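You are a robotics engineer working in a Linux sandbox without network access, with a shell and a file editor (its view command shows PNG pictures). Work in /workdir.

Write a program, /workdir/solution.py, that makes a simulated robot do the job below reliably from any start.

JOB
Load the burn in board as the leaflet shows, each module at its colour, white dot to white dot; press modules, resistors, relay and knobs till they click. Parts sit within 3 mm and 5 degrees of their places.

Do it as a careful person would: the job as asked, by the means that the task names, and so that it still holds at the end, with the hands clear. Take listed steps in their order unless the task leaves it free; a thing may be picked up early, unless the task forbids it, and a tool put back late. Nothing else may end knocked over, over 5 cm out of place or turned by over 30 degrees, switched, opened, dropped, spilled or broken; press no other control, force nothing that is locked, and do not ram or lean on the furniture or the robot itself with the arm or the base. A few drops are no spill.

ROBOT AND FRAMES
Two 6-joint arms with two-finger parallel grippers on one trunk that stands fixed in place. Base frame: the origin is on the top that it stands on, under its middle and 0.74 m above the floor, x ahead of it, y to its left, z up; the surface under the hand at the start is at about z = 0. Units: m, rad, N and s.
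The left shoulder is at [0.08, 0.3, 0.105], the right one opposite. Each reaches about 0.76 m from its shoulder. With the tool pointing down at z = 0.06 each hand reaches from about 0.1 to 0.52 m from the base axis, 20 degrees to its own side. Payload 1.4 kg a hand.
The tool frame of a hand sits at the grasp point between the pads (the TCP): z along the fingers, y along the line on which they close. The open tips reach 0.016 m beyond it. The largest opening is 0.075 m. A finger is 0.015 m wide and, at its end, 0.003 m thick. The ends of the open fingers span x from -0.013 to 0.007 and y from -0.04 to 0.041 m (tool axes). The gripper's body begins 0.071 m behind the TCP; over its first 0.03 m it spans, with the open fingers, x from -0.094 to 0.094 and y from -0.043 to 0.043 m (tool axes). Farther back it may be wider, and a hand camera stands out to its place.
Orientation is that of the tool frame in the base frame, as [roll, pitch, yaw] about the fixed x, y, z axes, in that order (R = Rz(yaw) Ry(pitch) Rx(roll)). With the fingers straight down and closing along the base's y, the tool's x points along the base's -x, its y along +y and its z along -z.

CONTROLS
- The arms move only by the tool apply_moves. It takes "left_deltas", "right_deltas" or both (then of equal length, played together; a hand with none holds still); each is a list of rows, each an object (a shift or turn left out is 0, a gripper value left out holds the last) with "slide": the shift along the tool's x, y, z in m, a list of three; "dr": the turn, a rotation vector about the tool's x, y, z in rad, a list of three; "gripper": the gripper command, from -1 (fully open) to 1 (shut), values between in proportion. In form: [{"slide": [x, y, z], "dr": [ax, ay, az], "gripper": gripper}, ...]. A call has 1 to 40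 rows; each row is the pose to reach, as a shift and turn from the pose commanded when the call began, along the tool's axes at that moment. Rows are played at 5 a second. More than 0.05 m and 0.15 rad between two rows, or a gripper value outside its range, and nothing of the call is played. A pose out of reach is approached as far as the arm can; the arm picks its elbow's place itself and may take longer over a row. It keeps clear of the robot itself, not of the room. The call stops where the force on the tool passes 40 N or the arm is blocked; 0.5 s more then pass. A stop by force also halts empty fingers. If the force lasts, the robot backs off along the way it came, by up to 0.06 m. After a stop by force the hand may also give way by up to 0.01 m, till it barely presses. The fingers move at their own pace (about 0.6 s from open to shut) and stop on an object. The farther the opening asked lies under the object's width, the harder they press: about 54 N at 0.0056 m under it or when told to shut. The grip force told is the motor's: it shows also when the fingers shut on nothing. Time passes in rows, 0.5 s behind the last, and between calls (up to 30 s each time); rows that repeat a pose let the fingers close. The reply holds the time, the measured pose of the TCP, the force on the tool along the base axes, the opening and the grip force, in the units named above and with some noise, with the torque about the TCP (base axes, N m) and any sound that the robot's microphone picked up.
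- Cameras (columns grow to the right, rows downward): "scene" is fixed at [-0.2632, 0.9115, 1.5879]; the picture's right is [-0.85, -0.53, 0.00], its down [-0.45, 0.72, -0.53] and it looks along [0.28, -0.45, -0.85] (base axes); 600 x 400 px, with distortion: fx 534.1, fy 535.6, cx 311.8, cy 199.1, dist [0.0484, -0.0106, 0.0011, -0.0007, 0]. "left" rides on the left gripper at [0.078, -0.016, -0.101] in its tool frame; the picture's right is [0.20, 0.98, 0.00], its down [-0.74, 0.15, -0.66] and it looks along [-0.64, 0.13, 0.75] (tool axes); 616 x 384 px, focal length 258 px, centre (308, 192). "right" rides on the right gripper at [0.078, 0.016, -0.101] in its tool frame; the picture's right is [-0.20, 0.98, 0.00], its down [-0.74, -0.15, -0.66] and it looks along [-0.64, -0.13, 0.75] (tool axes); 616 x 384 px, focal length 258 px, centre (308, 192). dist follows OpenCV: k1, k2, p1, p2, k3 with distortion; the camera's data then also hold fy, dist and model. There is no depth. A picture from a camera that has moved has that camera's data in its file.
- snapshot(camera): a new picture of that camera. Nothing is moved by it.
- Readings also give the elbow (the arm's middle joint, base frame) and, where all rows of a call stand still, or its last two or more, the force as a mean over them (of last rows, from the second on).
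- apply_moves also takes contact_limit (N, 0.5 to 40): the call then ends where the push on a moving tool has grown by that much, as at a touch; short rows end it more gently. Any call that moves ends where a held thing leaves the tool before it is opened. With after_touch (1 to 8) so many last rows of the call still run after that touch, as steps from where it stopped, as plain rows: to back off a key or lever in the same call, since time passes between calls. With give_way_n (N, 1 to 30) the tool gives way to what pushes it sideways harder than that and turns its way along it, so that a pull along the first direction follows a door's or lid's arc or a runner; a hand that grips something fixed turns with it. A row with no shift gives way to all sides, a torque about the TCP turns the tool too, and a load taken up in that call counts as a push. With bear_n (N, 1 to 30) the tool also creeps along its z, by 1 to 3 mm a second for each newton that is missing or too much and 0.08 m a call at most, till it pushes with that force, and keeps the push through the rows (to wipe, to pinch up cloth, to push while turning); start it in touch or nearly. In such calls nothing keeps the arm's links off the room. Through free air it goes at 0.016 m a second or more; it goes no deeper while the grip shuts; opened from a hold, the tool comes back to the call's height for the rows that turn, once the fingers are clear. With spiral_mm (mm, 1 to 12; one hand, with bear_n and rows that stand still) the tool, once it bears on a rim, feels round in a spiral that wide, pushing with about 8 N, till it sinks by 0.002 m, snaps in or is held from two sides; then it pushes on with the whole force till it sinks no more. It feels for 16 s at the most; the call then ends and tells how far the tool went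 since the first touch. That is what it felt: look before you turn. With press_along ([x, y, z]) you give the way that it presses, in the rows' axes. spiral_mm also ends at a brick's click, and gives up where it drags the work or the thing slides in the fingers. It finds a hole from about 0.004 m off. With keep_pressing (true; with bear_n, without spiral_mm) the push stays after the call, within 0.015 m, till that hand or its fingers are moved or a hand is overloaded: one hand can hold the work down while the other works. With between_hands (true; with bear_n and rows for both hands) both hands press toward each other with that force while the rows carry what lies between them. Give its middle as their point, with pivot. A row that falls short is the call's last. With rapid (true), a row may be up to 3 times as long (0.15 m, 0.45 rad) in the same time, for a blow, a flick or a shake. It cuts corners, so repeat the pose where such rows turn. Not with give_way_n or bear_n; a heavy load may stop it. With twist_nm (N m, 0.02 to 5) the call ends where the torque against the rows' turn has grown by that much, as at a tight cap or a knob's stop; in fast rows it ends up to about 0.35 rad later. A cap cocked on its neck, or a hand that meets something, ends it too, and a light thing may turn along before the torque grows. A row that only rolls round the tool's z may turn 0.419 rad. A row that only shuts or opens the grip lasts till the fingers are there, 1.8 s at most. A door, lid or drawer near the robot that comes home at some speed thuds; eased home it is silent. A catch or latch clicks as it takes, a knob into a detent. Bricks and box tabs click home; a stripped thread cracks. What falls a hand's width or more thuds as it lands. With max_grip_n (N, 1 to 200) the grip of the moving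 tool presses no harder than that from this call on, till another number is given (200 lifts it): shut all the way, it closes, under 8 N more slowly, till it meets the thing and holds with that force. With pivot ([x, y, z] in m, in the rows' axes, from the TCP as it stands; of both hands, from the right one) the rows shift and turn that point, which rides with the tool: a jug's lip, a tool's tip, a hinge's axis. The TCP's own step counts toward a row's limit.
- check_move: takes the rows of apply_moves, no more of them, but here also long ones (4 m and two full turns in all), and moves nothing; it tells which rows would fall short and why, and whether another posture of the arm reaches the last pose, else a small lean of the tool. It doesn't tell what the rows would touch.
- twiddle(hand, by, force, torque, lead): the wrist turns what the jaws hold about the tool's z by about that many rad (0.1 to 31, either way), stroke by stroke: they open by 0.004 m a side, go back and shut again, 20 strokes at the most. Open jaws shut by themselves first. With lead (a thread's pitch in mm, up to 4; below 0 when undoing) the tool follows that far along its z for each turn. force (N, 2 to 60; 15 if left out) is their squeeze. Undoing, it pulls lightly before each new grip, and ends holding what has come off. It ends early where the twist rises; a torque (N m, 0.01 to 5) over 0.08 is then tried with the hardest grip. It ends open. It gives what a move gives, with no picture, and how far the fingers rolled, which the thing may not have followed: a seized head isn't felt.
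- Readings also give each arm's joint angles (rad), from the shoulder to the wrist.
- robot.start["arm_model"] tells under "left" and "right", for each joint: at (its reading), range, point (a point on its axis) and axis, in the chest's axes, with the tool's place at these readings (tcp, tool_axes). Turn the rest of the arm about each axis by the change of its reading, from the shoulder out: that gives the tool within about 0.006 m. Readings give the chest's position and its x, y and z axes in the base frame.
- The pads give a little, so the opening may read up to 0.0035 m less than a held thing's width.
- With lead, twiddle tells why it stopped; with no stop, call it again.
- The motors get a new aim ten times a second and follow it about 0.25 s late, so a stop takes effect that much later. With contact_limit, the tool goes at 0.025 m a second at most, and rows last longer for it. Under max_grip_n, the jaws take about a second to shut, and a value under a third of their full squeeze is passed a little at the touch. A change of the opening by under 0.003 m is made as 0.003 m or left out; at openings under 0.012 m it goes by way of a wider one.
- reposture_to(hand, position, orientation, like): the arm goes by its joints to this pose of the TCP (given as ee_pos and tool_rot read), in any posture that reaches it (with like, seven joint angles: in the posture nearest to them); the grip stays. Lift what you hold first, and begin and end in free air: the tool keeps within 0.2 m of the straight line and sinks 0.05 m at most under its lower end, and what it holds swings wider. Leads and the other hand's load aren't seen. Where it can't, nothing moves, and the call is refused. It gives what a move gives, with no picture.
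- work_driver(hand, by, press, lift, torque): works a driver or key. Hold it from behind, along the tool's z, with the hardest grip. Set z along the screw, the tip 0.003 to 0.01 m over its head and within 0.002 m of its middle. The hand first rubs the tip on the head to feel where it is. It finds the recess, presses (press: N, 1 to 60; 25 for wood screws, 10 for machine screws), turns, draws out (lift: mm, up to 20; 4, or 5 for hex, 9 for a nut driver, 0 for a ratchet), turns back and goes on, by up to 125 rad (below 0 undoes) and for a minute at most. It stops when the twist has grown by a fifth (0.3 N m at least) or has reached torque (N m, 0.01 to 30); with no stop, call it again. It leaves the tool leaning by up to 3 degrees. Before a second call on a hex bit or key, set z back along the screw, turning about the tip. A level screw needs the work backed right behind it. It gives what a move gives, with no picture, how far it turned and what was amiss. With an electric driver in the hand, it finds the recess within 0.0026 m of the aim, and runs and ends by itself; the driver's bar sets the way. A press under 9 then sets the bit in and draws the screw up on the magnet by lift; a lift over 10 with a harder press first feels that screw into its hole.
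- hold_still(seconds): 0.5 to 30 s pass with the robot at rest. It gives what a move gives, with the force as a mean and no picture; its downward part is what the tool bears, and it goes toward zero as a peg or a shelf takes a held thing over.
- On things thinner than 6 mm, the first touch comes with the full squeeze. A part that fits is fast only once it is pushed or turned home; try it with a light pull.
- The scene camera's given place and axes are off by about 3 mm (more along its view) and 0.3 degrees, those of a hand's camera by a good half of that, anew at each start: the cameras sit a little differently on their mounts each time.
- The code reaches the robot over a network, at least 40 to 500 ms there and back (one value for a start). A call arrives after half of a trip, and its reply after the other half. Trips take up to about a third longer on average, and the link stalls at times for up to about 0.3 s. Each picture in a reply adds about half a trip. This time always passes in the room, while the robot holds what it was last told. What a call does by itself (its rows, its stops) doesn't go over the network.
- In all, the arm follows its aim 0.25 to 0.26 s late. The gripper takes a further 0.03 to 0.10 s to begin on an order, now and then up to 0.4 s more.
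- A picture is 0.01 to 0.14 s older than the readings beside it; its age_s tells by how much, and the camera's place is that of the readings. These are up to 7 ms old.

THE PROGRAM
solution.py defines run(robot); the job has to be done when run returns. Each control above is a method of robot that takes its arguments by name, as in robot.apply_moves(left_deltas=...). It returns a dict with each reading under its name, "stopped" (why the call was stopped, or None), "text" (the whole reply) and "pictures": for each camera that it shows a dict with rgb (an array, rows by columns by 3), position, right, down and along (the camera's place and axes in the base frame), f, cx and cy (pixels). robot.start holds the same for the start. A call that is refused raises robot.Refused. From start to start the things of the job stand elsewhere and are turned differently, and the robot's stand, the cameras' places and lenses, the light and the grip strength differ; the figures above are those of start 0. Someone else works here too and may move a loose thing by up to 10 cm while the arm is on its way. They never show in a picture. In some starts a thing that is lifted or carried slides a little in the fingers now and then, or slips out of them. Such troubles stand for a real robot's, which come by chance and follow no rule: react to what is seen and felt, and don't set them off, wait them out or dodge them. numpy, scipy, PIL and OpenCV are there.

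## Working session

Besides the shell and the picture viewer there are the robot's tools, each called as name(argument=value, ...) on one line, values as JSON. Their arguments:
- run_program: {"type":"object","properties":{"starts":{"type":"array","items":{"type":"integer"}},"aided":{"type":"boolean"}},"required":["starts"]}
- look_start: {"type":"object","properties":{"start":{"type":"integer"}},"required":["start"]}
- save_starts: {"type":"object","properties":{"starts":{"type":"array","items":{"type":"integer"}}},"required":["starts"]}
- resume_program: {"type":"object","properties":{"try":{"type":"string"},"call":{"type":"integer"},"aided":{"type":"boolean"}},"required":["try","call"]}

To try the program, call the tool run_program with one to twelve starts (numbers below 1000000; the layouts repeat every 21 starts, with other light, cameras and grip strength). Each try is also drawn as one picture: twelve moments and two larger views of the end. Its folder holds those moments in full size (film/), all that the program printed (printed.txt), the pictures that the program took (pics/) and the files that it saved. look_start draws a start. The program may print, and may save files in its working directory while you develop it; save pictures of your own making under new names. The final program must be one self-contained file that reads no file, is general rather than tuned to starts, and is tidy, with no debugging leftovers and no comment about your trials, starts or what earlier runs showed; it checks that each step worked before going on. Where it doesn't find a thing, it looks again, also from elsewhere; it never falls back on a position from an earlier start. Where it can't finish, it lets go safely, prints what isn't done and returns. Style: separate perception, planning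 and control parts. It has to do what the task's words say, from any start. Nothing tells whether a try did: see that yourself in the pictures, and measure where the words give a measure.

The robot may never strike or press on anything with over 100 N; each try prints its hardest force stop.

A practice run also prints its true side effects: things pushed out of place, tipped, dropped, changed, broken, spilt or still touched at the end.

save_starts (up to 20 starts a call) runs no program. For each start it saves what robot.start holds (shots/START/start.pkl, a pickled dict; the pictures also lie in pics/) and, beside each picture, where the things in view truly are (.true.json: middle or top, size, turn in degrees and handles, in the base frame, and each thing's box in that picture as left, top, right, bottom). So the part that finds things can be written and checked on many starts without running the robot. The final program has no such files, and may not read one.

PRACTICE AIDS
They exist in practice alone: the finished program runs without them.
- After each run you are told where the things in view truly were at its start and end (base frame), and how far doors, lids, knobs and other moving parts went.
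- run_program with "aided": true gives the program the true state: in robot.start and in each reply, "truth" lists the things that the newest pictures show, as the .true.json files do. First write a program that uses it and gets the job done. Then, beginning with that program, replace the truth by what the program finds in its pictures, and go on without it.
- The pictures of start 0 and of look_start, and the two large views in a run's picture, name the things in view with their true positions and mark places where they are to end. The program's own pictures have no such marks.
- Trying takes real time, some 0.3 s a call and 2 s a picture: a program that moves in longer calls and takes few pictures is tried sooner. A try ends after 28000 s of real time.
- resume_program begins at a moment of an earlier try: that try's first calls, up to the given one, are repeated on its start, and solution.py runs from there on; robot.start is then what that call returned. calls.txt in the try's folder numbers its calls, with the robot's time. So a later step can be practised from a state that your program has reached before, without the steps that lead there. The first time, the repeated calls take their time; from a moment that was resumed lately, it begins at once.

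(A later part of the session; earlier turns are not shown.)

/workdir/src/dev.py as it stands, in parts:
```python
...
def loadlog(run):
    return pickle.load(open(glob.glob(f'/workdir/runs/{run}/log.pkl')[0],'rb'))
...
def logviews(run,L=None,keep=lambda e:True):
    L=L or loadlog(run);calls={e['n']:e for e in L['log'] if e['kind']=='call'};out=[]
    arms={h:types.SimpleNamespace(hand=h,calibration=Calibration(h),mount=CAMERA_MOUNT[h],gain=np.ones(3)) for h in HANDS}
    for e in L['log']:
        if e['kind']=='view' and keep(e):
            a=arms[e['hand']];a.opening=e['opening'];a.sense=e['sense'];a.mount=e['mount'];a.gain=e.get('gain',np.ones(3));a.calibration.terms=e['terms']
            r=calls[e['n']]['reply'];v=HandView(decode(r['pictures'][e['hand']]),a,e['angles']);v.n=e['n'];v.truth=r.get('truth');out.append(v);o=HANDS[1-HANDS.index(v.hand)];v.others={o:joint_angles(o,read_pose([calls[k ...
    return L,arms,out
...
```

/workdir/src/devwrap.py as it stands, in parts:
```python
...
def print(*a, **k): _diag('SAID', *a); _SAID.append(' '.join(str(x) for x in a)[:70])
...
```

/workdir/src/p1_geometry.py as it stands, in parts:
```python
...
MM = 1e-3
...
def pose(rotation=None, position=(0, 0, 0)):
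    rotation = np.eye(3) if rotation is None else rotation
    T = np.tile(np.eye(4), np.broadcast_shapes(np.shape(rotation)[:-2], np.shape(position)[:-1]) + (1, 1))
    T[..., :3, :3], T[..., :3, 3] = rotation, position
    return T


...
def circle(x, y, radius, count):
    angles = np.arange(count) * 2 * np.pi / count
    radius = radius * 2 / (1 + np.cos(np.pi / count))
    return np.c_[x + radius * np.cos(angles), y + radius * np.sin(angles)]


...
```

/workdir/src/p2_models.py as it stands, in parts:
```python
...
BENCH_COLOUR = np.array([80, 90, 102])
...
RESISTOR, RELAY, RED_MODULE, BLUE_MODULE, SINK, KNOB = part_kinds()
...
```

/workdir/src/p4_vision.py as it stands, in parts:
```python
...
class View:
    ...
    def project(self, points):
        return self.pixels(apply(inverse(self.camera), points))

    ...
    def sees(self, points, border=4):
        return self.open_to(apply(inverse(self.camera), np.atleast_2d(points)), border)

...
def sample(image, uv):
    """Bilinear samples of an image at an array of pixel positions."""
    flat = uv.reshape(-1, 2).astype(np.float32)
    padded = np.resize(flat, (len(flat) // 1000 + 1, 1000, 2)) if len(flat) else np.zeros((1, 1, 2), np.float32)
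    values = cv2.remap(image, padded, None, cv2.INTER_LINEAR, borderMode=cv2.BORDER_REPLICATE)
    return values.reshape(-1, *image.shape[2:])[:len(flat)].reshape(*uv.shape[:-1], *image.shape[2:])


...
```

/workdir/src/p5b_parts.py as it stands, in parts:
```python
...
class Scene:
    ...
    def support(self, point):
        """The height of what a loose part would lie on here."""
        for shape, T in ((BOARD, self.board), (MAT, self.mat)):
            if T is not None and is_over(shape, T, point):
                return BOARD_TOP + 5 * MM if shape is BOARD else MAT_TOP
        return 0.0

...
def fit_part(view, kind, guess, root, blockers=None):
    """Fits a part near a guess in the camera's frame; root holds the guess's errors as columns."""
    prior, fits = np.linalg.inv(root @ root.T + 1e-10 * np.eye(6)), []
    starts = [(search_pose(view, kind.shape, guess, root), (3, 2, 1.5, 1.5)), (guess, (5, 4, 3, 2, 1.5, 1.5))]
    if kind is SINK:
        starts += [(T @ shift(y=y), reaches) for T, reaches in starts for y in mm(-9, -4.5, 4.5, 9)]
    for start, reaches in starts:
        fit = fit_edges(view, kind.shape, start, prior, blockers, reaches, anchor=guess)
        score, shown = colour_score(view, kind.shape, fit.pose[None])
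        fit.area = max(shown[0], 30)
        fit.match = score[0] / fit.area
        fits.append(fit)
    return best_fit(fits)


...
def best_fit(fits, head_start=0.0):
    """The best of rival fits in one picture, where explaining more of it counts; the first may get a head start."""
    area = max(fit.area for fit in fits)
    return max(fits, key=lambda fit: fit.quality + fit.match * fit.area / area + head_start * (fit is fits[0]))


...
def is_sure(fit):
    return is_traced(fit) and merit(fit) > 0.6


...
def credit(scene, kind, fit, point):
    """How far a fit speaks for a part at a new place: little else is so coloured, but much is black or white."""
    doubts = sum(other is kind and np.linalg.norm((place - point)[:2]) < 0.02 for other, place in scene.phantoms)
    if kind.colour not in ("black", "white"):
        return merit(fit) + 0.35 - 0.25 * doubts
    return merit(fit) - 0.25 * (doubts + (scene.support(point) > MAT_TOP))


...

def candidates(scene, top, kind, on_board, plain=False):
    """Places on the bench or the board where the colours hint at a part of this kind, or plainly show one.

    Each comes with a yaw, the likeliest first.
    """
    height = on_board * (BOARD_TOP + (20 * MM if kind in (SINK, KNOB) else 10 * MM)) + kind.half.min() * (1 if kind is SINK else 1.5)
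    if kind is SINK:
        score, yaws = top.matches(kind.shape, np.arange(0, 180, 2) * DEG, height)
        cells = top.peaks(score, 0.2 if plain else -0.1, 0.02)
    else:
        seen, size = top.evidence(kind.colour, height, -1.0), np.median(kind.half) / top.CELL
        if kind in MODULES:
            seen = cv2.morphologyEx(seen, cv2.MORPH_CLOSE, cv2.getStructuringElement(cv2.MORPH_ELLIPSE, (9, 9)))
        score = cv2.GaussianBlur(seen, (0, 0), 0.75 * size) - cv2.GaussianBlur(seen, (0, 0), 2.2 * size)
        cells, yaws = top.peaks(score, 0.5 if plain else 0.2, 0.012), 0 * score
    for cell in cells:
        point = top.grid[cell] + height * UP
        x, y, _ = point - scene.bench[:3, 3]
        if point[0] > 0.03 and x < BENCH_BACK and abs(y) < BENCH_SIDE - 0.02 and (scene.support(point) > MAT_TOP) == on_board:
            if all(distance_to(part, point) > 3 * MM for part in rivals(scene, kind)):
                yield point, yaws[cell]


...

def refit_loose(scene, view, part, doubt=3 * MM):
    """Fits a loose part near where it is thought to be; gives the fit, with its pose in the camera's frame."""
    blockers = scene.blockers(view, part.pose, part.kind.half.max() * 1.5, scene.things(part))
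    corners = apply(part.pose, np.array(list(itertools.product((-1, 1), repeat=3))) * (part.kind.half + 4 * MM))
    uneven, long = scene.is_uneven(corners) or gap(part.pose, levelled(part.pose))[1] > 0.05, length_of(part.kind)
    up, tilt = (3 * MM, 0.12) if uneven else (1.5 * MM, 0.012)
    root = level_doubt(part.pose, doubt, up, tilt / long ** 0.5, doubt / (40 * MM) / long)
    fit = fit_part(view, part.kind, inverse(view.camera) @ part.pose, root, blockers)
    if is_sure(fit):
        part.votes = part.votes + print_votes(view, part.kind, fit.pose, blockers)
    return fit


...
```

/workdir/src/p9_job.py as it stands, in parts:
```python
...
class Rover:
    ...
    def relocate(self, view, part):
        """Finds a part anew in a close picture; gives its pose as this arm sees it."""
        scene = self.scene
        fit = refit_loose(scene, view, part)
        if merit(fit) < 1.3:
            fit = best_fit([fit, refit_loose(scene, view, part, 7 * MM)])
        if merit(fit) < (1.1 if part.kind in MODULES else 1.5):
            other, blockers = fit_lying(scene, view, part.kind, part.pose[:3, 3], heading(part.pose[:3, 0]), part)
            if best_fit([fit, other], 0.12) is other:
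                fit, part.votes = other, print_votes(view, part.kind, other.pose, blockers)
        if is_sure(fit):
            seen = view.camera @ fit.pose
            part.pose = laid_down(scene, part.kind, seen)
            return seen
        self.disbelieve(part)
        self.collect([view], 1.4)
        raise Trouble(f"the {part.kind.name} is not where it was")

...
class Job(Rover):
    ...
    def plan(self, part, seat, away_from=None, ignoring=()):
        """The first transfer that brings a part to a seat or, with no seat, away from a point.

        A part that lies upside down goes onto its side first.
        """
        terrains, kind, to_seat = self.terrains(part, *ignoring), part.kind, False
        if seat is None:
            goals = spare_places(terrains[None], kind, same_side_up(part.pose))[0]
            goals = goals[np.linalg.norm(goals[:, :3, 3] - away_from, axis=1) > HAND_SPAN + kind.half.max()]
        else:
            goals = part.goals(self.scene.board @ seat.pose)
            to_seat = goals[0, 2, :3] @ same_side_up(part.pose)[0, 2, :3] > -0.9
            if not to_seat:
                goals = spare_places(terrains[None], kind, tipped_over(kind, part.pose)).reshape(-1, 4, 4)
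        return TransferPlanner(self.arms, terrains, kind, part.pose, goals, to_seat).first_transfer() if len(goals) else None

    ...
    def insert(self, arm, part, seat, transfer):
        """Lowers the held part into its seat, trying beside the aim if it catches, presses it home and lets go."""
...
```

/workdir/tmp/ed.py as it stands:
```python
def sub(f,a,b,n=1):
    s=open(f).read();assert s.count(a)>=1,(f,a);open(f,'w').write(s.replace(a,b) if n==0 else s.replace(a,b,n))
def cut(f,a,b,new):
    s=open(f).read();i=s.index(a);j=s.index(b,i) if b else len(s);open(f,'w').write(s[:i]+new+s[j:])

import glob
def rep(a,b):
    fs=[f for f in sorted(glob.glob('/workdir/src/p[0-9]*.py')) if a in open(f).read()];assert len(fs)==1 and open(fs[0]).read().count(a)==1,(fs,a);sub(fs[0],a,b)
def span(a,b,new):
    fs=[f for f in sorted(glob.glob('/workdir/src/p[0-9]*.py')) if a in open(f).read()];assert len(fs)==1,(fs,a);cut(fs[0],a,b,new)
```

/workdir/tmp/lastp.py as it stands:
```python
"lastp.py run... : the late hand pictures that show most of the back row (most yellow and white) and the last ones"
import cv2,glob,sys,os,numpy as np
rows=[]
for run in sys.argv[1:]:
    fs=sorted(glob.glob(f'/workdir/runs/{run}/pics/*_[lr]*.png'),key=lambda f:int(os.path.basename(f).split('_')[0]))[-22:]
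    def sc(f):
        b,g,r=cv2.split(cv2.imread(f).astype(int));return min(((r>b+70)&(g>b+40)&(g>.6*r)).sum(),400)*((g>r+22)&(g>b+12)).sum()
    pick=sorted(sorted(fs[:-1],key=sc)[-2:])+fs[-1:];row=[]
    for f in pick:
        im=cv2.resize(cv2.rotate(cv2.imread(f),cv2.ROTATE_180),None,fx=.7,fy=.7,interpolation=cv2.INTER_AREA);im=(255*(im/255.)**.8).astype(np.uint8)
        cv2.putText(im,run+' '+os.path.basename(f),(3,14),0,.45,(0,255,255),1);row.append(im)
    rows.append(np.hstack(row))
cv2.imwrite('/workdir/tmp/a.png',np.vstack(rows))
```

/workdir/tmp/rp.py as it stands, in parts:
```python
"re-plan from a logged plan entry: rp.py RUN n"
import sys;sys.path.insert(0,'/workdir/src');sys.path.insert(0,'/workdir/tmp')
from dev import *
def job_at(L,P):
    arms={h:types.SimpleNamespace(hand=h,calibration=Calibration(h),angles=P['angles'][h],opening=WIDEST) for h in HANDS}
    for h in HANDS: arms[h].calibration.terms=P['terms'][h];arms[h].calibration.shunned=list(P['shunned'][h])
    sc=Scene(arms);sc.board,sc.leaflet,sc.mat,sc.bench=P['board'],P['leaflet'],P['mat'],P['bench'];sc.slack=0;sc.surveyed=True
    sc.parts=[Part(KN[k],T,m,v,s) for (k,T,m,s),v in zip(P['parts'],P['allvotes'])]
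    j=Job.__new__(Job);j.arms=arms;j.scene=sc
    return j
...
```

View /workdir/tmp/a.png

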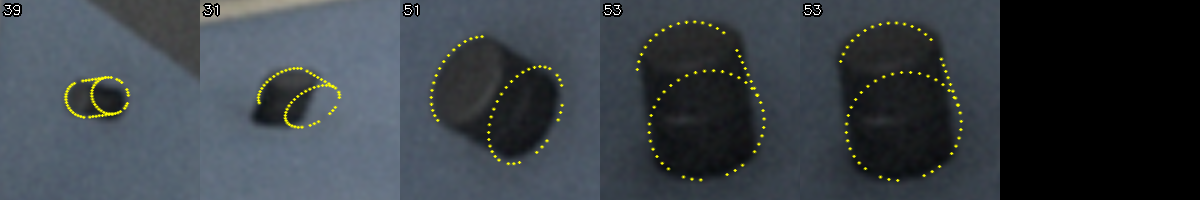

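```bash
cd /workdir; grep -n "def black_map" -A5 src/p4_vision.py; PYTHONPATH=tmp python - <<'E'
from ed import *
rep('''def candidates(scene, top, kind, on_board, plain=False):''','''def lit_up(view, part):
    """A view brightened until the bench round a part, which may lie in the hand's shade, has its usual brightness."""
    ring = np.c_[circle(*part.pose[:2, 3], part.kind.half.max() + 12 * MM, 40), np.zeros(40)]
    ring, view = ring[view.sees(ring)], copy.copy(view)
    if len(ring) > 10:
        brightness = np.percentile(sample(view.rgb, view.project(ring)).mean(1), 75)
        view = copy.copy(view)
        view.gain = view.gain * np.float32(np.clip(BENCH_COLOUR.mean() / brightness, 1, 2))
    return view


def candidates(scene, top, kind, on_board, plain=False):''')
rep('''    ring, view = ring[view.sees(ring)], copy.copy(view)
''','''    ring = ring[view.sees(ring)]
''')
rep('''        scene = self.scene
        fit = refit_loose(scene, view, part)
''','''        scene = self.scene
        if part.kind is KNOB and scene.support(part.pose[:3, 3]) == 0:
            view = lit_up(view, part)
        fit = refit_loose(scene, view, part)
''')
rep('''            if best_fit([fit, other], 0.12) is other:''','''            if not is_sure(fit) or is_sure(other) and best_fit([fit, other], 0.12) is other:''')
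rep('''    doubts = sum(other is kind and np.linalg.norm((place - point)[:2]) < 0.02 for other, place in scene.phantoms)
''','''    doubts = sum(other is kind and np.linalg.norm((place - point)[:2]) < 0.02 for other, place in scene.phantoms) ** 0.5
''')
E
cat > tmp/kl.py <<'E'
import sys;sys.path.insert(0,'/workdir/src');sys.path.insert(0,'/workdir/tmp')
import dev
from rp import *
G=vars(dev);lit=G['lit_up'];res=[];best=G['best_fit'];sure=G['is_sure'];last=[]
G['is_sure']=lambda f:(last.append(f),sure(f))[1]
for run in sys.argv[1:]:
    L=loadlog(run);PL=[e for e in L['log'] if e['kind']=='plan' and e['transfer']];todo={}
    for e in L['log']:
        if e['kind']=='plan' and e['transfer']: P=e
        if e['kind']=='fit' and e['f']=='refit_loose' and e['what']=='knob' and PL and e['n']>PL[0]['n'] and P['parts'][P['part']][0]=='knob' and e['n']-P['n']<6: todo.setdefault(e['n'],P)
    for n,P in todo.items():
        _,_,(v,)=logviews('',L,lambda x:x['n']==n);row=[]
        for f in (lambda v,p:v,lit):
            G['lit_up']=f;j=job_at(None,P);j.lost={};j.collect=lambda *a:None;part=j.scene.parts[P['part']]
            try: T=j.relocate(v,part);row.append((1,last[-1].quality,last[-1].match,abs(T[2,2]),*T[:3,3]))
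            except Trouble: row.append((0,last[-1].quality,last[-1].match,0,0,0,0))
        a,b=row;res.append(row)
        if a[0]!=b[0] or abs(a[3]-b[3])>.3 or np.linalg.norm(np.subtract(a[4:],b[4:]))>.0015 or a[1]<.6 or b[1]<.6: print(run,n,'old %d q%.2f m%.2f up%.1f'%a[:4],'new %d q%.2f m%.2f up%.1f'%b[:4],'d%.1f'%(np.linalg.norm(np.subtract(a[4:],b[4:]))*1e3))
R=np.array(res);ok=R[:,:,0].min(1)>0;print(len(R),'q',np.percentile(R[ok][:,:,1],(5,50),axis=0).round(2).tolist(),'m',np.percentile(R[ok][:,:,2],(5,50),axis=0).round(2).tolist())
E
(python tmp/kl.py 025_start72 $(ls runs | grep -E "^(022|018)") > tmp/o1 2>&1 & python tmp/kl.py 019_start51 $(ls runs | grep -E "^(016|017)") > tmp/o2 2>&1; wait); tail -25 tmp/o1 tmp/o2
```

```text
245:def black_map(r, g, b):
246-    level = np.maximum(np.maximum(r, g), b)
247-    tint = (level - np.minimum(np.minimum(r, g), b)) / (level + 10)
248-    return np.maximum(ramp(level, 48, 30), ramp(tint, 0.16, 0.09) * ramp(level, 100, 72))
249-
250-tail: option used in invalid context -- 2
```

```bash
cd /workdir; tail -n 22 tmp/o1; tail -n 22 tmp/o2
```

```text
Traceback (most recent call last):
  File "/workdir/tmp/kl.py", line 15, in <module>
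    try: T=j.relocate(v,part);row.append((1,last[-1].quality,last[-1].match,abs(T[2,2]),*T[:3,3]))
           ~~~~~~~~~~^^^^^^^^
  File "/workdir/src/p9_job.py", line 240, in relocate
    fit = refit_loose(scene, view, part)
  File "/workdir/src/p5b_parts.py", line 456, in refit_loose
    part.votes = part.votes + print_votes(view, part.kind, fit.pose, blockers)
                 ~~~~~~~~~~~^~~~~~~~~~~~~~~~~~~~~~~~~~~~~~~~~~~~~~~~~~~~~~~~~~
ValueError: operands could not be broadcast together with shapes (24,) (48,) 
Traceback (most recent call last):
  File "/workdir/tmp/kl.py", line 15, in <module>
    try: T=j.relocate(v,part);row.append((1,last[-1].quality,last[-1].match,abs(T[2,2]),*T[:3,3]))
           ~~~~~~~~~~^^^^^^^^
  File "/workdir/src/p9_job.py", line 240, in relocate
    fit = refit_loose(scene, view, part)
  File "/workdir/src/p5b_parts.py", line 456, in refit_loose
    part.votes = part.votes + print_votes(view, part.kind, fit.pose, blockers)
                 ~~~~~~~~~~~^~~~~~~~~~~~~~~~~~~~~~~~~~~~~~~~~~~~~~~~~~~~~~~~~~
ValueError: operands could not be broadcast together with shapes (24,) (48,) 
```

```bash
cd /workdir && ls && cat tmp/kl.py && ls src && wc -l src/*.py && diff <(cat src/p[0-9]*.py) final_v1.py
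```

```text
fin.sh
final_v1.py
mk.sh
pics
runs
shots
solution.py
src
src_bak1
src_bak2
src_bak3
src_bak4
src_bak5
src_bak6
src_bak7
start0
tmp
import sys;sys.path.insert(0,'/workdir/src');sys.path.insert(0,'/workdir/tmp')
import dev
from rp import *
G=vars(dev);lit=G['lit_up'];res=[];best=G['best_fit'];sure=G['is_sure'];last=[]
G['is_sure']=lambda f:(last.append(f),sure(f))[1]
for run in sys.argv[1:]:
    L=loadlog(run);PL=[e for e in L['log'] if e['kind']=='plan' and e['transfer']];todo={}
    for e in L['log']:
        if e['kind']=='plan' and e['transfer']: P=e
        if e['kind']=='fit' and e['f']=='refit_loose' and e['what']=='knob' and PL and e['n']>PL[0]['n'] and P['parts'][P['part']][0]=='knob' and e['n']-P['n']<6: todo.setdefault(e['n'],P)
    for n,P in todo.items():
        _,_,(v,)=logviews('',L,lambda x:x['n']==n);row=[]
        for f in (lambda v,p:v,lit):
            G['lit_up']=f;j=job_at(None,P);j.lost={};j.collect=lambda *a:None;part=j.scene.parts[P['part']]
            try: T=j.relocate(v,part);row.append((1,last[-1].quality,last[-1].match,abs(T[2,2]),*T[:3,3]))
            except Trouble: row.append((0,last[-1].quality,last[-1].match,0,0,0,0))
        a,b=row;res.append(row)
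        if a[0]!=b[0] or abs(a[3]-b[3])>.3 or np.linalg.norm(np.subtract(a[4:],b[4:]))>.0015 or a[1]<.6 or b[1]<.6: print(run,n,'old %d q%.2f m%.2f up%.1f'%a[:4],'new %d q%.2f m%.2f up%.1f'%b[:4],'d%.1f'%(np.linalg.norm(np.subtract(a[4:],b[4:]))*1e3))
R=np.array(res);ok=R[:,:,0].min(1)>0;print(len(R),'q',np.percentile(R[ok][:,:,1],(5,50),axis=0).round(2).tolist(),'m',np.percentile(R[ok][:,:,2],(5,50),axis=0).round(2).tolist())
dev.py
devwrap.py
exp1.py
exp10.py
exp11.py
exp2.py
exp3.py
exp4.py
exp5.py
exp6.py
exp7.py
exp8.py
exp9.py
explib.py
fake.py
p1_geometry.py
p2_models.py
p3_kinematics.py
p4_vision.py
p5_perceive.py
p5b_parts.py
p6_paths.py
p7_grips.py
p8_arm.py
p9_job.py
    73 src/dev.py
    94 src/devwrap.py
    35 src/exp1.py
    21 src/exp10.py
    14 src/exp11.py
    34 src/exp2.py
    27 src/exp3.py
    16 src/exp4.py
    64 src/exp5.py
    27 src/exp6.py
    17 src/exp7.py
    21 src/exp8.py
    21 src/exp9.py
    80 src/explib.py
    22 src/fake.py
   282 src/p1_geometry.py
   255 src/p2_models.py
   171 src/p3_kinematics.py
   252 src/p4_vision.py
   114 src/p5_perceive.py
   494 src/p5b_parts.py
   131 src/p6_paths.py
   275 src/p7_grips.py
   205 src/p8_arm.py
   593 src/p9_job.py
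  3338 total
1364c1364
<     doubts = sum(other is kind and np.linalg.norm((place - point)[:2]) < 0.02 for other, place in scene.phantoms) ** 0.5
---
>     doubts = sum(other is kind and np.linalg.norm((place - point)[:2]) < 0.02 for other, place in scene.phantoms)
1391,1401d1390
< def lit_up(view, part):
<     """A view brightened until the bench round a part, which may lie in the hand's shade, has its usual brightness."""
<     ring = np.c_[circle(*part.pose[:2, 3], part.kind.half.max() + 12 * MM, 40), np.zeros(40)]
<     ring = ring[view.sees(ring)]
<     if len(ring) > 10:
<         brightness = np.percentile(sample(view.rgb, view.project(ring)).mean(1), 75)
<         view = copy.copy(view)
<         view.gain = view.gain * np.float32(np.clip(BENCH_COLOUR.mean() / brightness, 1, 2))
<     return view
< 
< 
2417,2418d2405
<         if part.kind is KNOB and scene.support(part.pose[:3, 3]) == 0:
<             view = lit_up(view, part)
2424c2411
<             if not is_sure(fit) or is_sure(other) and best_fit([fit, other], 0.12) is other:
---
>             if best_fit([fit, other], 0.12) is other:
```

```bash
cd /workdir && sed -i 's/part=j.scene.parts\[P\[.part.\]\]$/part=j.scene.parts[P["part"]];part.votes=np.zeros(48) if part.votes is not None and len(part.votes)!=48 else part.votes/' tmp/kl.py && grep -n votes tmp/kl.py; nproc; (timeout 500 python tmp/kl.py 025_start72 $(ls runs | grep -E "^(022)") > tmp/o1 2>&1 &  timeout 500 python tmp/kl.py $(ls runs | grep -E "^(018|019)") > tmp/o2 2>&1 ; wait); tail -n 30 tmp/o1; tail -n 30 tmp/o2
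```

```text
14:            G['lit_up']=f;j=job_at(None,P);j.lost={};j.collect=lambda *a:None;part=j.scene.parts[P["part"]];part.votes=np.zeros(48) if part.votes is not None and len(part.votes)!=48 else part.votes
2
Traceback (most recent call last):
  File "/workdir/tmp/kl.py", line 14, in <module>
    G['lit_up']=f;j=job_at(None,P);j.lost={};j.collect=lambda *a:None;part=j.scene.parts[P["part"]];part.votes=np.zeros(48) if part.votes is not None and len(part.votes)!=48 else part.votes
                                                                                                                                                          ~~~^^^^^^^^^^^^
TypeError: object of type 'float' has no len()
Traceback (most recent call last):
  File "/workdir/tmp/kl.py", line 14, in <module>
    G['lit_up']=f;j=job_at(None,P);j.lost={};j.collect=lambda *a:None;part=j.scene.parts[P["part"]];part.votes=np.zeros(48) if part.votes is not None and len(part.votes)!=48 else part.votes
                                                                                                                                                          ~~~^^^^^^^^^^^^
TypeError: object of type 'float' has no len()
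```

```bash
cd /workdir && python tmp/lastp.py 024_start71 024_start73; cat src/p9_job.py
```

```text
# ======================================================================================
# Control: the job
# ======================================================================================

PARK = {hand: np.array([0.35 * SIDE[hand], -0.65, 2.15, 1.35, 0, 0]) for hand in HANDS}
OTHER = dict(zip(HANDS, HANDS[::-1]))
SEEK = np.vstack([[(0, 0)] * 2, circle(0, 0, 1, 6)[[0, 3, 1, 4, 2, 5]], circle(0, 0, 1.8, 6)[:, ::-1]]) * MM
FINGERTIPS = mm((0, -15, 14), (0, 15, 14))
HAND_SPAN = 0.17
HOLD_FORCE, TAP_FORCE = 29, 34
MOST_STEPS, MOST_TROUBLES = 18, 7


class Rover:
    """Moves the arms about the bench, one at a time, and looks round with them."""

    def __init__(self, robot):
        self.arms = {hand: Arm(robot, hand) for hand in HANDS}
        for hand, arm in self.arms.items():
            arm.partner = self.arms[OTHER[hand]]
        self.scene = Scene(self.arms)
        self.lookouts = {hand: Lookouts(hand, HandView(robot.start["pictures"][hand], arm, arm.angles))
                         for hand, arm in self.arms.items()}
        self.seats, self.lost = [], {}

    def terrains(self, *without):
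        """The bench alone, and for each hand the bench with the other arm parked."""
        unseen = [] if self.scene.surveyed else [(unseen_shape(self.scene.slack), self.scene.bench)]
        ground = Terrain(self.scene.things(*without) + unseen)
        return {None: ground, **{hand: Terrain([(arm_shape(other, PARK[other]), np.eye(4))], ground) for hand, other in OTHER.items()}}

    def travel(self, arm, goal, terrain, opening=None, load=()):
        outfit = Outfit(arm.calibration, max(arm.opening, opening or 0), np.reshape(load, (-1, 3)))
        for _ in range(3):
            path = plan_route(terrain, outfit, arm.angles, goal)
            if path is not None:
                return arm.fly(path, 0.8 if len(load) else 1.0, opening)
            self.get_clear(arm)
        raise Trouble(f"no clear way for the {arm.hand} arm")

    def get_clear(self, arm):
        """Makes an arm ready to travel after a move has been cut short; it rises aslant if the robot's body is above it."""
        if arm.tool[2, 3] < 0.075 or arm.hemmed_in:
            for way in (UP, -arm.tool[:3, 2], np.array([1.5, 0, 0.7]), np.array([0.7, SIDE[arm.hand], 0.3])):
                with contextlib.suppress(Trouble):
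                    return arm.rise(25 * MM, way)

    def park(self, hand):
        arm = self.arms[hand]
        if effort(arm.angles - PARK[hand]) > 0.1:
            self.travel(arm, PARK[hand], self.terrains()[hand])

    def park_both(self):
        for hand in sorted(HANDS, key=lambda hand: -effort(self.arms[hand].angles - PARK[hand])):
            self.park(hand)

    def draw_back(self):
        """Takes both hands up and back from where they are at first, before anything is known of the bench."""
        for arm in self.arms.values():
            arm.fly(joint_line(arm.angles, PARK[arm.hand]))

    def use(self, hand):
        self.park(OTHER[hand])
        return self.arms[hand]

    def look(self, arm):
        view = arm.snapshot()
        view.others = {OTHER[arm.hand]: self.arms[OTHER[arm.hand]].angles}
        return view

    def look_from(self, arm, worth):
        """Takes a picture from the lookout that is worth the most and can be reached; gives its number too."""
        angles, terrain, outfit = self.lookouts[arm.hand].angles, self.terrains()[arm.hand], Outfit(arm.calibration)
        worth = np.where(outfit.clears(terrain, angles, FREE), worth, 0)
        order = np.argsort(0.04 * effort(angles - arm.angles) - worth / max(worth.max(), 1e-9))
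        for k in order[worth[order] > 0][:12]:
            path = None if arm.calibration.dislike(angles[k]) else plan_route(terrain, outfit, arm.angles, angles[k])
            if path is not None:
                self.use(arm.hand)
                try:
                    arm.fly(path, opening=WIDEST)
                    return self.look(arm), k
                except Trouble:
                    arm.calibration.shunned.append(angles[k])
                    self.get_clear(arm)
        return None, None

    def study_board(self, arm, wanted=4):
        """Looks at the board from several sides, which also tells how the arm and its camera truly stand."""
        scene, lookouts = self.scene, self.lookouts[arm.hand]
        views, fits, fresh = [], [], np.ones(len(lookouts.angles))
        for _ in range(wanted + 6):
            board = planar(0.33, 0, -np.pi / 2) if scene.board is None else scene.board
            points = apply(board, BOARD.patches["green"][::12, :3])
            view, k = self.look_from(arm, np.minimum(lookouts.detail(arm.calibration, points), 1.0).sum(1) * fresh)
            if view is None:
                break
            fresh *= 1 - np.exp(-np.square((lookouts.angles - lookouts.angles[k]) * (1, 1, 1, 1, 1.5, 0.7)).sum(1))
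            views.append(view)
            arm.gain, arm.mount = colour_balance(views), fit_mount(views)
            for seen in views:
                seen.renew()
            fit = None if scene.board is None else search_board(view, BOARD, inverse(view.camera) @ board, 4 if len(fits) < 2 else 2)
            if fit is None or fit.quality < 0.62 or fit.count < 300:
                fit = find_board(view, BOARD)
            if fit is not None:
                fits.append((view, fit))
                scene.board = calibrate({hand: self.arms[hand].calibration for hand in HANDS},
                                        [sighting(*pair) for pair in scene.board_views + fits],
                                        view.camera @ fit.pose if scene.board is None else board)
                scene.bench, scene.slack = shift(*scene.board[:2, 3]), 0.0
            if len(fits) == wanted:
                break
        if len(fits) < 2:
            raise Trouble(f"the {arm.hand} camera does not find the board")
        scene.board_views += fits
        return views

    def sweep(self, arm, points, weights, views, most):
        """Adds pictures until these points of the bench show about as well as this arm can show them."""
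        lookouts = self.lookouts[arm.hand]
        detail = np.minimum(lookouts.detail(arm.calibration, points), 0.8)
        for row, camera in zip(detail, lookouts.cameras(arm.calibration)):
            row *= self.scene.openness(points, camera[:3, 3])
        for _ in range(most):
            top = TopView(self.scene, views)
            seen = np.max([top.detail(view, points) for view in views] + [np.zeros(len(points))], axis=0)
            worth = np.maximum(detail - seen, 0) ** 2 @ weights
            view, k = self.look_from(arm, worth * (worth > 0.004 * weights.sum()))
            if view is None:
                break
            views.append(view)
            detail[np.square(lookouts.angles - view.angles).sum(1) < 0.1] = 0

    def bench_points(self):
        points = bench_grid(0.025).reshape(-1, 3)
        x, y, _ = (points - self.scene.bench[:3, 3]).T
        return points[(np.abs(y) < 0.48) & (points[:, 0] > 0.04) & (x < 0.35) & ((x < 0.22) | (np.abs(y) > 0.15))]

    def find_fixtures(self, views):
        """Finds the leaflet's stand and the mat, with more pictures of the bench's far part if these do not show them."""
        scene, points = self.scene, self.bench_points()
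        for beyond in (0.25, 0.45, None):
            top = TopView(scene, views)
            scene.leaflet = top.best_match(LEAFLET, np.arange(-12, 13) * DEG, 0.3)
            scene.mat = top.best_match(MAT, np.arange(-90, 90, 2) * DEG, 0.3)
            if beyond is None or scene.leaflet is not None and scene.mat is not None:
                break
            for arm in self.arms.values():
                more = []
                self.sweep(arm, points, np.where(points[:, 0] > beyond, 1, 0.01), more, 4)
                views += more
        if scene.leaflet is None:
            raise Trouble("the leaflet's stand is not found")

    def survey(self):
        """Finds the board, its seats, the leaflet, the mat and the parts."""
        scene, views = self.scene, []
        for arm in self.arms.values():
            views += self.study_board(arm)
            points = self.bench_points()
            self.sweep(arm, points, np.where(points[:, 1] * SIDE[arm.hand] > -0.05, 1, 0.05), views, 7)
        for view in views:
            view.place()
        self.find_fixtures(views)
        self.seats = board_seats(scene.board_views)
        self.collect(views, 1.0)
        scene.surveyed = True
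        self.lost = {kind: None for kind in KINDS if self.count(kind) < kind.count}
        self.find_lost()

    def count(self, kind):
        return sum(part.kind is kind for part in self.scene.parts)

    def collect(self, views, least):
        """Adds the missing parts that these pictures show with at least this merit."""
        scene, top = self.scene, TopView(self.scene, views)
        for kind in KINDS:
            missing = kind.count - self.count(kind)
            for part in find_parts(scene, views, kind, missing) if missing > 0 else []:
                if part.merit < least:
                    break
                for mistaken in [other for other in scene.parts if overlaps(part, other)]:
                    self.forget(mistaken, mistaken.pose[:3, 3])
                scene.parts.append(part)
                if kind.lettering is not None:
                    for view in top.best_views(part.pose[:3, 3] + mm((0, 0, 20), (15, 0, 5), (-15, 0, 5)), 5):
                        refit_loose(scene, view, part)

    def notice_newcomers(self, view, near):
        """Adds the parts that someone has moved to round a point; gives whether there were any.

        Their earlier places count as taken until a close look shows them empty.
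        """
        known = len(self.scene.parts)
        for kind in KINDS:
            if sum(part.kind is kind and part.seated for part in self.scene.parts) < kind.count:
                self.scene.parts += find_newcomers(self.scene, view, kind, near)
        return len(self.scene.parts) > known

    def search(self, kind, near=None):
        """Looks for a missing part: round where it was last, then all over the bench, and ever less choosy."""
        known, points, views = self.count(kind), self.bench_points(), []
        stages = [(np.ones(len(points)), 6, least) for least in (1.25, 1.1)]
        if near is not None:
            stages.insert(0, (1.0 * (np.linalg.norm((points - near)[:, :2], axis=1) < 0.14), 2, 1.3))
        for weights, most, least in stages:
            for hand in sorted(HANDS, key=lambda hand: -SIDE[hand] * (weights @ points[:, 1])):
                taken = len(views)
                self.sweep(self.arms[hand], points, weights * np.where(points[:, 1] * SIDE[hand] > -0.1, 1, 0.1), views, most)
                if len(views) > taken:
                    self.collect(views, least)
                if self.count(kind) > known:
                    return
        if views:
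            self.collect(views, 0.7)

    def read_print(self, part):
        """Looks at the faces of a part on which its print may be, until it has been read."""
        for _ in range(3):
            if part.is_read():
                return
            faces = part.pose @ part.likely_ways() @ part.kind.lettering.frame
            if (faces[:, 2, 2] < -0.5).all():
                return
            worths = {hand: np.max([np.minimum(self.lookouts[hand].detail(arm.calibration, face[None, :3, 3], face[:3, 2])[:, 0], 1.3)
                                    for face in faces[faces[:, 2, 2] > -0.5]], axis=0) for hand, arm in self.arms.items()}
            hand = max(HANDS, key=lambda hand: np.sort(worths[hand])[-10])
            view, _ = self.look_from(self.arms[hand], worths[hand] * (effort(self.lookouts[hand].angles - self.arms[hand].angles) > 0.3))
            if view is None or not is_sure(refit_loose(self.scene, view, part)):
                return

    def relocate(self, view, part):
        """Finds a part anew in a close picture; gives its pose as this arm sees it."""
        scene = self.scene
        if part.kind is KNOB and scene.support(part.pose[:3, 3]) == 0:
            view = lit_up(view, part)
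        fit = refit_loose(scene, view, part)
        if merit(fit) < 1.3:
            fit = best_fit([fit, refit_loose(scene, view, part, 7 * MM)])
        if merit(fit) < (1.1 if part.kind in MODULES else 1.5):
            other, blockers = fit_lying(scene, view, part.kind, part.pose[:3, 3], heading(part.pose[:3, 0]), part)
            if not is_sure(fit) or is_sure(other) and best_fit([fit, other], 0.12) is other:
                fit, part.votes = other, print_votes(view, part.kind, other.pose, blockers)
        if is_sure(fit):
            seen = view.camera @ fit.pose
            part.pose = laid_down(scene, part.kind, seen)
            return seen
        self.disbelieve(part)
        self.collect([view], 1.4)
        raise Trouble(f"the {part.kind.name} is not where it was")

    def forget(self, part, near):
        self.scene.parts.remove(part)
        self.lost[part.kind] = near

    def disbelieve(self, part):
        """Forgets a part that is not at its place, and doubts whatever looks like one there later."""
        self.forget(part, part.pose[:3, 3])
        self.scene.phantoms.append((part.kind, part.pose[:3, 3]))

    def find_lost(self):
        """Looks for the parts that have gone missing, since they could be in the way."""
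        while self.lost:
            kind, near = self.lost.popitem()
            if self.count(kind) < kind.count:
                self.search(kind, near)


class Job(Rover):
    """Brings the parts to their seats."""

    def __init__(self, robot):
        super().__init__(robot)
        self.in_work = self.holding = self.aim = None
        self.upset = False

    def choose(self, seat):
        """The loose parts that fit a seat: first any that lies on the board, then the one in work, then the handiest."""
        parts = [part for part in self.scene.parts if part.kind is seat.kind and not part.seated]
        parts.sort(key=lambda part: -part.pose[1, 3])
        rank = sum(peer.kind is seat.kind and peer.part is None and peer.pose[0, 3] < seat.pose[0, 3] for peer in self.seats)
        return sorted(parts, key=lambda part: (self.scene.support(part.pose[:3, 3]) <= MAT_TOP, part is not self.in_work,
                                               abs(parts.index(part) - rank)))

    def plan(self, part, seat, away_from=None, ignoring=()):
        """The first transfer that brings a part to a seat or, with no seat, away from a point.

        A part that lies upside down goes onto its side first.
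        """
        terrains, kind, to_seat = self.terrains(part, *ignoring), part.kind, False
        if seat is None:
            goals = spare_places(terrains[None], kind, same_side_up(part.pose))[0]
            goals = goals[np.linalg.norm(goals[:, :3, 3] - away_from, axis=1) > HAND_SPAN + kind.half.max()]
< truncated lines 297-302 >
...ne

    def advance(self, seat):
        """Brings a part one transfer nearer to a seat, or clears a neighbour that is in its way."""
        if not self.choose(seat):
            self.search(seat.kind)
        for part in self.choose(seat):
            self.read_print(part)
            if self.move(part, seat):
                return
        if not any(self.clear_round(part, seat) for part in self.choose(seat)):
            for part in self.choose(seat):
                self.disbelieve(part)
            raise Stuck(f"no {seat.kind.name} is found within reach")

    def clear_round(self, part, seat):
        """Moves a neighbour aside that keeps the hands from a part; gives whether there was one."""
        point = part.pose[:3, 3]
        others = [other for other in self.scene.parts if other is not part and not other.seated and distance_to(other, point) < HAND_SPAN]
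        others.sort(key=lambda other: distance_to(other, point))
        for count in range(1, len(others) + 1):
            if self.plan(part, seat, None, others[:count]) is not None:
                return any(self.move(other, None, point) for other in others[:count][::-1])
        return False

    def move(self, part, seat, away_from=None):
        """Makes one transfer with a part; gives whether there was one to make."""
        transfer = self.plan(part, seat, away_from)
        if transfer is None:
            return False
        self.in_work = part
        for _ in range(5):
            arm, seen, changed = self.look_closely(part, transfer)
            if changed:
                self.read_print(part)
                transfer = self.plan(part, seat, away_from)
                if transfer is None:
                    raise Trouble(f"the {part.kind.name} cannot be reached")
            distance, angle = gap(arm.tool, shift(z=HOVER) @ seen @ transfer.onset)
            if transfer.hand == arm.hand and distance < 12 * MM and angle < 0.2:
                break
        else:
            raise Trouble(f"the hand does not get over the {part.kind.name}")
        self.pick(arm, part, seen, transfer)
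        if not transfer.final:
            self.set_down(arm, part, transfer)
        elif part.is_read():
            self.insert(arm, part, seat, transfer)
        else:
            self.put_aside(arm, part, transfer, transfer.target)
        return True

    def approach(self, arm, tool, height, terrain, opening=None, load=()):
        """Travels to this height above a tool pose."""
        self.aim = arm, arm.calibration.angles(tool)
        self.travel(arm, arm.calibration.angles(shift(z=height) @ tool), terrain, opening, load)

    def look_closely(self, part, transfer):
        """Looks at a part from just above its grip; gives the arm, the part's pose for it and whether a new plan is due."""
        arm, reading = self.use(transfer.hand), np.argmax(part.votes)
        self.approach(arm, part.pose @ transfer.onset, HOVER, self.terrains()[arm.hand], transfer.opening)
        view = self.look(arm)
        seen = self.relocate(view, part)
        distance, angle = gap(part.pose, transfer.source)
        crowded = self.notice_newcomers(view, part.pose[:3, 3])
        return arm, seen, crowded or distance > 4 * MM or angle > 0.06 or np.argmax(part.votes) != reading

    def pick(self, arm, part, seen, transfer):
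        """Goes down round a part, closes on it and lifts it."""
        goal = seen @ transfer.onset
        top = part.pose[2, 3] + np.abs(part.pose[2, :3]) @ part.kind.half
        above = shift(z=np.clip(top + 5 * MM - apply(goal, FINGERTIPS)[:, 2].min(), 0, HOVER)) @ goal
        arm.glide(above, opening=transfer.opening)
        arm.settle(above, FINGERTIPS, 1.5 * MM, 3)
        arm.glide(goal, 0.15)
        arm.settle(goal, FINGERTIPS, 1.0 * MM, 3, upward=1.3)
        if (apply(arm.tool, FINGERTIPS) - apply(goal, FINGERTIPS))[:, 2].mean() > 5 * MM:
            raise Trouble(f"the fingers do not get down round the {part.kind.name}")
        arm.set_fingers(0.0)
        if not -4.5 * MM < arm.opening - transfer.width < 2.5 * MM:
            if arm.opening < 3 * MM:
                self.disbelieve(part)
            arm.set_fingers(transfer.opening)
            raise Trouble(f"the fingers did not close on the {part.kind.name}")
        self.holding = arm, part, transfer
        arm.rise(HOVER)

    def carry(self, arm, part, transfer, height):
        """Carries the held part to this height above its target."""
        self.approach(arm, transfer.target @ transfer.grip, height, self.terrains(part)[arm.hand],
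                      load=apply(inverse(transfer.grip), part_points(part.kind)))

    def has_room(self, arm, part, tool):
        """Whether the hand, with the part in it, can take this pose."""
        outfit = Outfit(arm.calibration, arm.opening + 2 * RELEASE_GAP)
        return outfit.clears(self.terrains(part)[arm.hand], arm.calibration.angles(tool[None]), GRAZING, tool[None])[0]

    def set_down(self, arm, part, transfer):
        """Leaves the held part at a free spot."""
        self.carry(arm, part, transfer, HOVER)
        view, held = self.look(arm), inverse(transfer.grip)
        fit = fit_held(view, part.kind, held)
        held = view.mount @ fit.pose if is_traced(fit) else held
        part.pose, goal = view.tool @ held, transfer.target @ inverse(held)
        if self.notice_newcomers(view, transfer.target[:3, 3]):
            raise Trouble(f"something lies where the {part.kind.name} was to be set down")
        if not self.has_room(arm, part, goal):
            goal = transfer.target @ transfer.grip
        points = part_points(part.kind)
        lowest = min(apply(goal @ held, points)[:, 2].min(), apply(goal, hand_points(arm.hand, 20)[0])[:, 2].min() - 1.5 * MM)
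        goal = shift(z=apply(transfer.target, points)[:, 2].min() - lowest - MM) @ goal
        arm.glide(goal, 0.15)
        arm.set_fingers(min(transfer.width + 12 * MM, WIDEST))
        part.pose, self.holding = laid_down(self.scene, part.kind, levelled(arm.tool @ held)), None
        arm.rise(HOVER)

    def sight(self, arm, part, held):
        """The held part's pose in the tool's frame and the board's pose, as one picture shows them."""
        for _ in range(3):
            view = self.look(arm)
            fit = fit_held(view, part.kind, held)
            board = fit_loaded_board(self.scene, view, moved_planes(part.kind.shape.planes, fit.pose))
            if is_traced(fit) and board_is_sure(board):
                part.votes = part.votes + print_votes(view, part.kind, fit.pose)
                return view.mount @ fit.pose, view.camera @ board.pose
            arm.rise(10 * MM)
        raise Trouble(f"the {part.kind.name} in the fingers and the board do not both show")

    def line_up(self, arm, part, held, in_board, foot):
        """Steers the held part by sight to just above a pose on the board; gives its pose in the hand and the board's."""
        reading = np.argmax(part.votes)
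        for _ in range(4):
            held, board = self.sight(arm, part, held)
            if np.argmax(part.votes) != reading:
                raise Trouble(f"the {part.kind.name} is the wrong way round")
            if not self.has_room(arm, part, shift(z=1.5 * MM) @ self.scene.board @ in_board @ inverse(held)):
                raise Trouble(f"the {part.kind.name} has slid too far in the fingers")
            gate, points = shift(z=part.kind.entry + 2.5 * MM) @ board @ in_board @ inverse(held), apply(held, foot)
            far = np.linalg.norm(apply(arm.tool, points) - apply(gate, points), axis=1).max()
            if far > 2 * MM:
                arm.glide(gate, 0.2)
            arm.settle(gate, points, 0.6 * MM)
            if far < 4 * MM:
                break
        return held, board

    def insert(self, arm, part, seat, transfer):
        """Lowers the held part into its seat, trying beside the aim if it catches, presses it home and lets go."""
        kind, clicks = part.kind, arm.clicks
        held, in_board = inverse(transfer.grip), inverse(self.scene.board) @ transfer.target
        foot = apply(inverse(in_board) @ seat.pose, np.c_[rectangle(0, 0, *2 * kind.half[:2]), [-kind.half[2]] * 4])
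        self.carry(arm, part, transfer, kind.entry + SEAT_HOVER)
        height_error = 0.0
        for aside in SEEK * (0.9 if kind is KNOB else 1.2):
            held, board = self.line_up(arm, part, held, shift(*aside) @ in_board, foot)
            place = board @ shift(*aside) @ in_board
            goal = place @ inverse(held)
            if kind.entry > 8 * MM:
                arm.glide(shift(z=kind.entry - 8 * MM) @ goal, 0.08)
            arm.glide(goal, 0.08)
            rest = arm.command
            arm.ease_to(rest + arm.strain(place[:3, 3], 5))
            standing = (apply(arm.tool @ held, foot) - apply(place, foot))[:, 2].mean()
            entered = standing - height_error < 0.5 * kind.entry
            if entered and kind is not SINK and arm.clicks == clicks:
                arm.press(place[:3, 3], rest, HOLD_FORCE)
                entered = standing < MM
            else:
                height_error = np.clip(standing - kind.entry, height_error, 1.5 * MM)
                arm.ease_to(rest)
            if entered or arm.clicks > clicks:
                break
            arm.glide(shift(z=kind.entry + 2.5 * MM) @ goal, 0.15)
        else:
            raise Trouble(f"the {kind.name} does not go in")
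        arm.set_fingers(transfer.width + 2 * RELEASE_GAP)
        part.pose, self.holding = transfer.target, None
        if arm.clicks > clicks:
            part.seated, seat.part = True, part
        arm.rise(HOVER)
        self.confirm(arm, part, seat, arm.clicks > clicks)

    def confirm(self, arm, part, seat, clicked):
        """Takes a part as home if it has clicked or, for a heat sink, if it is seen lying on its posts."""
        home = clicked
        if not clicked:
            view, place = self.look(arm), part.pose
            board = fit_loaded_board(self.scene, view, moved_planes(part.kind.shape.planes, inverse(view.camera) @ place))
            fit = fit_seated(self.scene, view, part, board.pose)
            seen = self.scene.board @ inverse(board.pose) @ fit.pose
            off = np.abs(apply(seen, part_points(part.kind)) - apply(place, part_points(part.kind))).max(0)
            if is_traced(fit) and off[:2].max() < 2 * MM:
                home = off[2] < 2.5 * MM if part.kind is SINK else self.tap(part, off[2])
            if is_traced(fit) and not home:
                part.pose = seen
        part.seated, seat.part = home, part if home else None
        if not home:
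            raise Trouble(f"the {part.kind.name} is not home")

    def tap(self, part, raised):
        """Presses a part that stands in its seat with the shut fingertips; gives whether it clicked."""
        top = part.pose[:3, 3] + (np.abs(part.pose[2, :3]) @ part.kind.half) * UP
        hand, tool = pressing_pose(self.arms, self.terrains(part), top)
        if hand is None:
            return False
        arm = self.use(hand)
        self.approach(arm, tool, raised + 15 * MM, self.terrains()[hand], 0.0)
        view = self.look(arm)
        board = fit_loaded_board(self.scene, view, moved_planes(part.kind.shape.planes, inverse(view.camera) @ part.pose))
        if not board_is_sure(board):
            return False
        goal, clicks = view.camera @ board.pose @ inverse(self.scene.board) @ tool, arm.clicks
        arm.glide(shift(z=raised + 3 * MM) @ goal, 0.2)
        arm.settle(shift(z=raised + 3 * MM) @ goal, mm((0, 0, 14)), MM)
        arm.glide(goal, 0.08)
        arm.press(top, arm.command, TAP_FORCE)
        arm.rise(HOVER)
        return arm.clicks > clicks

    def put_aside(self, arm, part, transfer, like):
        """Sets the held part down at the nearest free spot, the same way up as in the pose like."""
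        terrains = self.terrains(part)
        places = spare_places(terrains[None], part.kind, same_side_up(like))[0]
        tools = places @ transfer.grip
        angles = arm.calibration.angles(tools)
        good = Outfit(arm.calibration, transfer.width + 12 * MM).clears(terrains[arm.hand], angles, TIGHT, tools)
        good &= joint_room(arm.calibration.angles(shift(z=HOVER) @ tools)) > 0.03
        prices = effort(angles[good] - arm.angles) + 3 * arm.calibration.dislike(angles[good])
        self.set_down(arm, part, replace(transfer, target=places[good][prices.argmin()] if good.any() else transfer.source))

    def recover(self):
        """Gets the hands free and clear again after a step has gone wrong."""
        if self.aim is not None:
            arm, angles = self.aim
            arm.calibration.shunned.append(angles)
        self.aim = None
        if self.holding:
            arm, part, transfer = self.holding
            if arm.opening < transfer.width - 7 * MM:
                self.holding = None
                self.forget(part, arm.tool[:3, 3])
        for hand in HANDS:
            self.get_clear(self.arms[hand])
        if self.holding:
            self.put_aside(arm, part, transfer, transfer.source)
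        self.find_lost()

    def attempt(self, name, step, *arguments):
        """Takes a step, after making good what the last one left undone; gives how many troubles it counts for."""
        try:
            if self.upset:
                self.recover()
            self.upset, self.aim = False, None
            step(*arguments)
            return 0
        except SETBACKS as trouble:
            print(f"{name}: {trouble}")
            self.upset = True
            return 3 if isinstance(trouble, Stuck) else 1

    def fill(self, seat):
        """Works on a seat until its part is home or too much has gone wrong."""
        troubles = 0
        for _ in range(MOST_STEPS):
            if seat.part is None and troubles < MOST_TROUBLES:
                troubles += self.attempt(seat.name, self.advance, seat)

    def let_go(self):
        """Puts down what is still held and parks both arms."""
        for _ in range(MOST_TROUBLES):
            self.lost.clear()
            if not self.attempt("parking", self.park_both):
                return
        print("not done: the arms are not parked")

    def load(self):
        """Surveys the bench and fills the seats in the leaflet's order; a seat left empty gets a second turn."""
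        self.attempt("drawing back", self.draw_back)
        for _ in range(3):
            if not self.seats:
                self.attempt("survey", self.survey)
        for kinds in ((RESISTOR, RELAY, *MODULES), (SINK,), (KNOB,)):
            for seat in self.seats * 2:
                if seat.kind in kinds:
                    self.fill(seat)
        self.let_go()
        missing = [seat.name for seat in self.seats if seat.part is None] if self.seats else ["the whole board"]
        print("not done: " + ", ".join(missing) if missing else "the board is loaded")


def run(robot):
    Job(robot).load()
```

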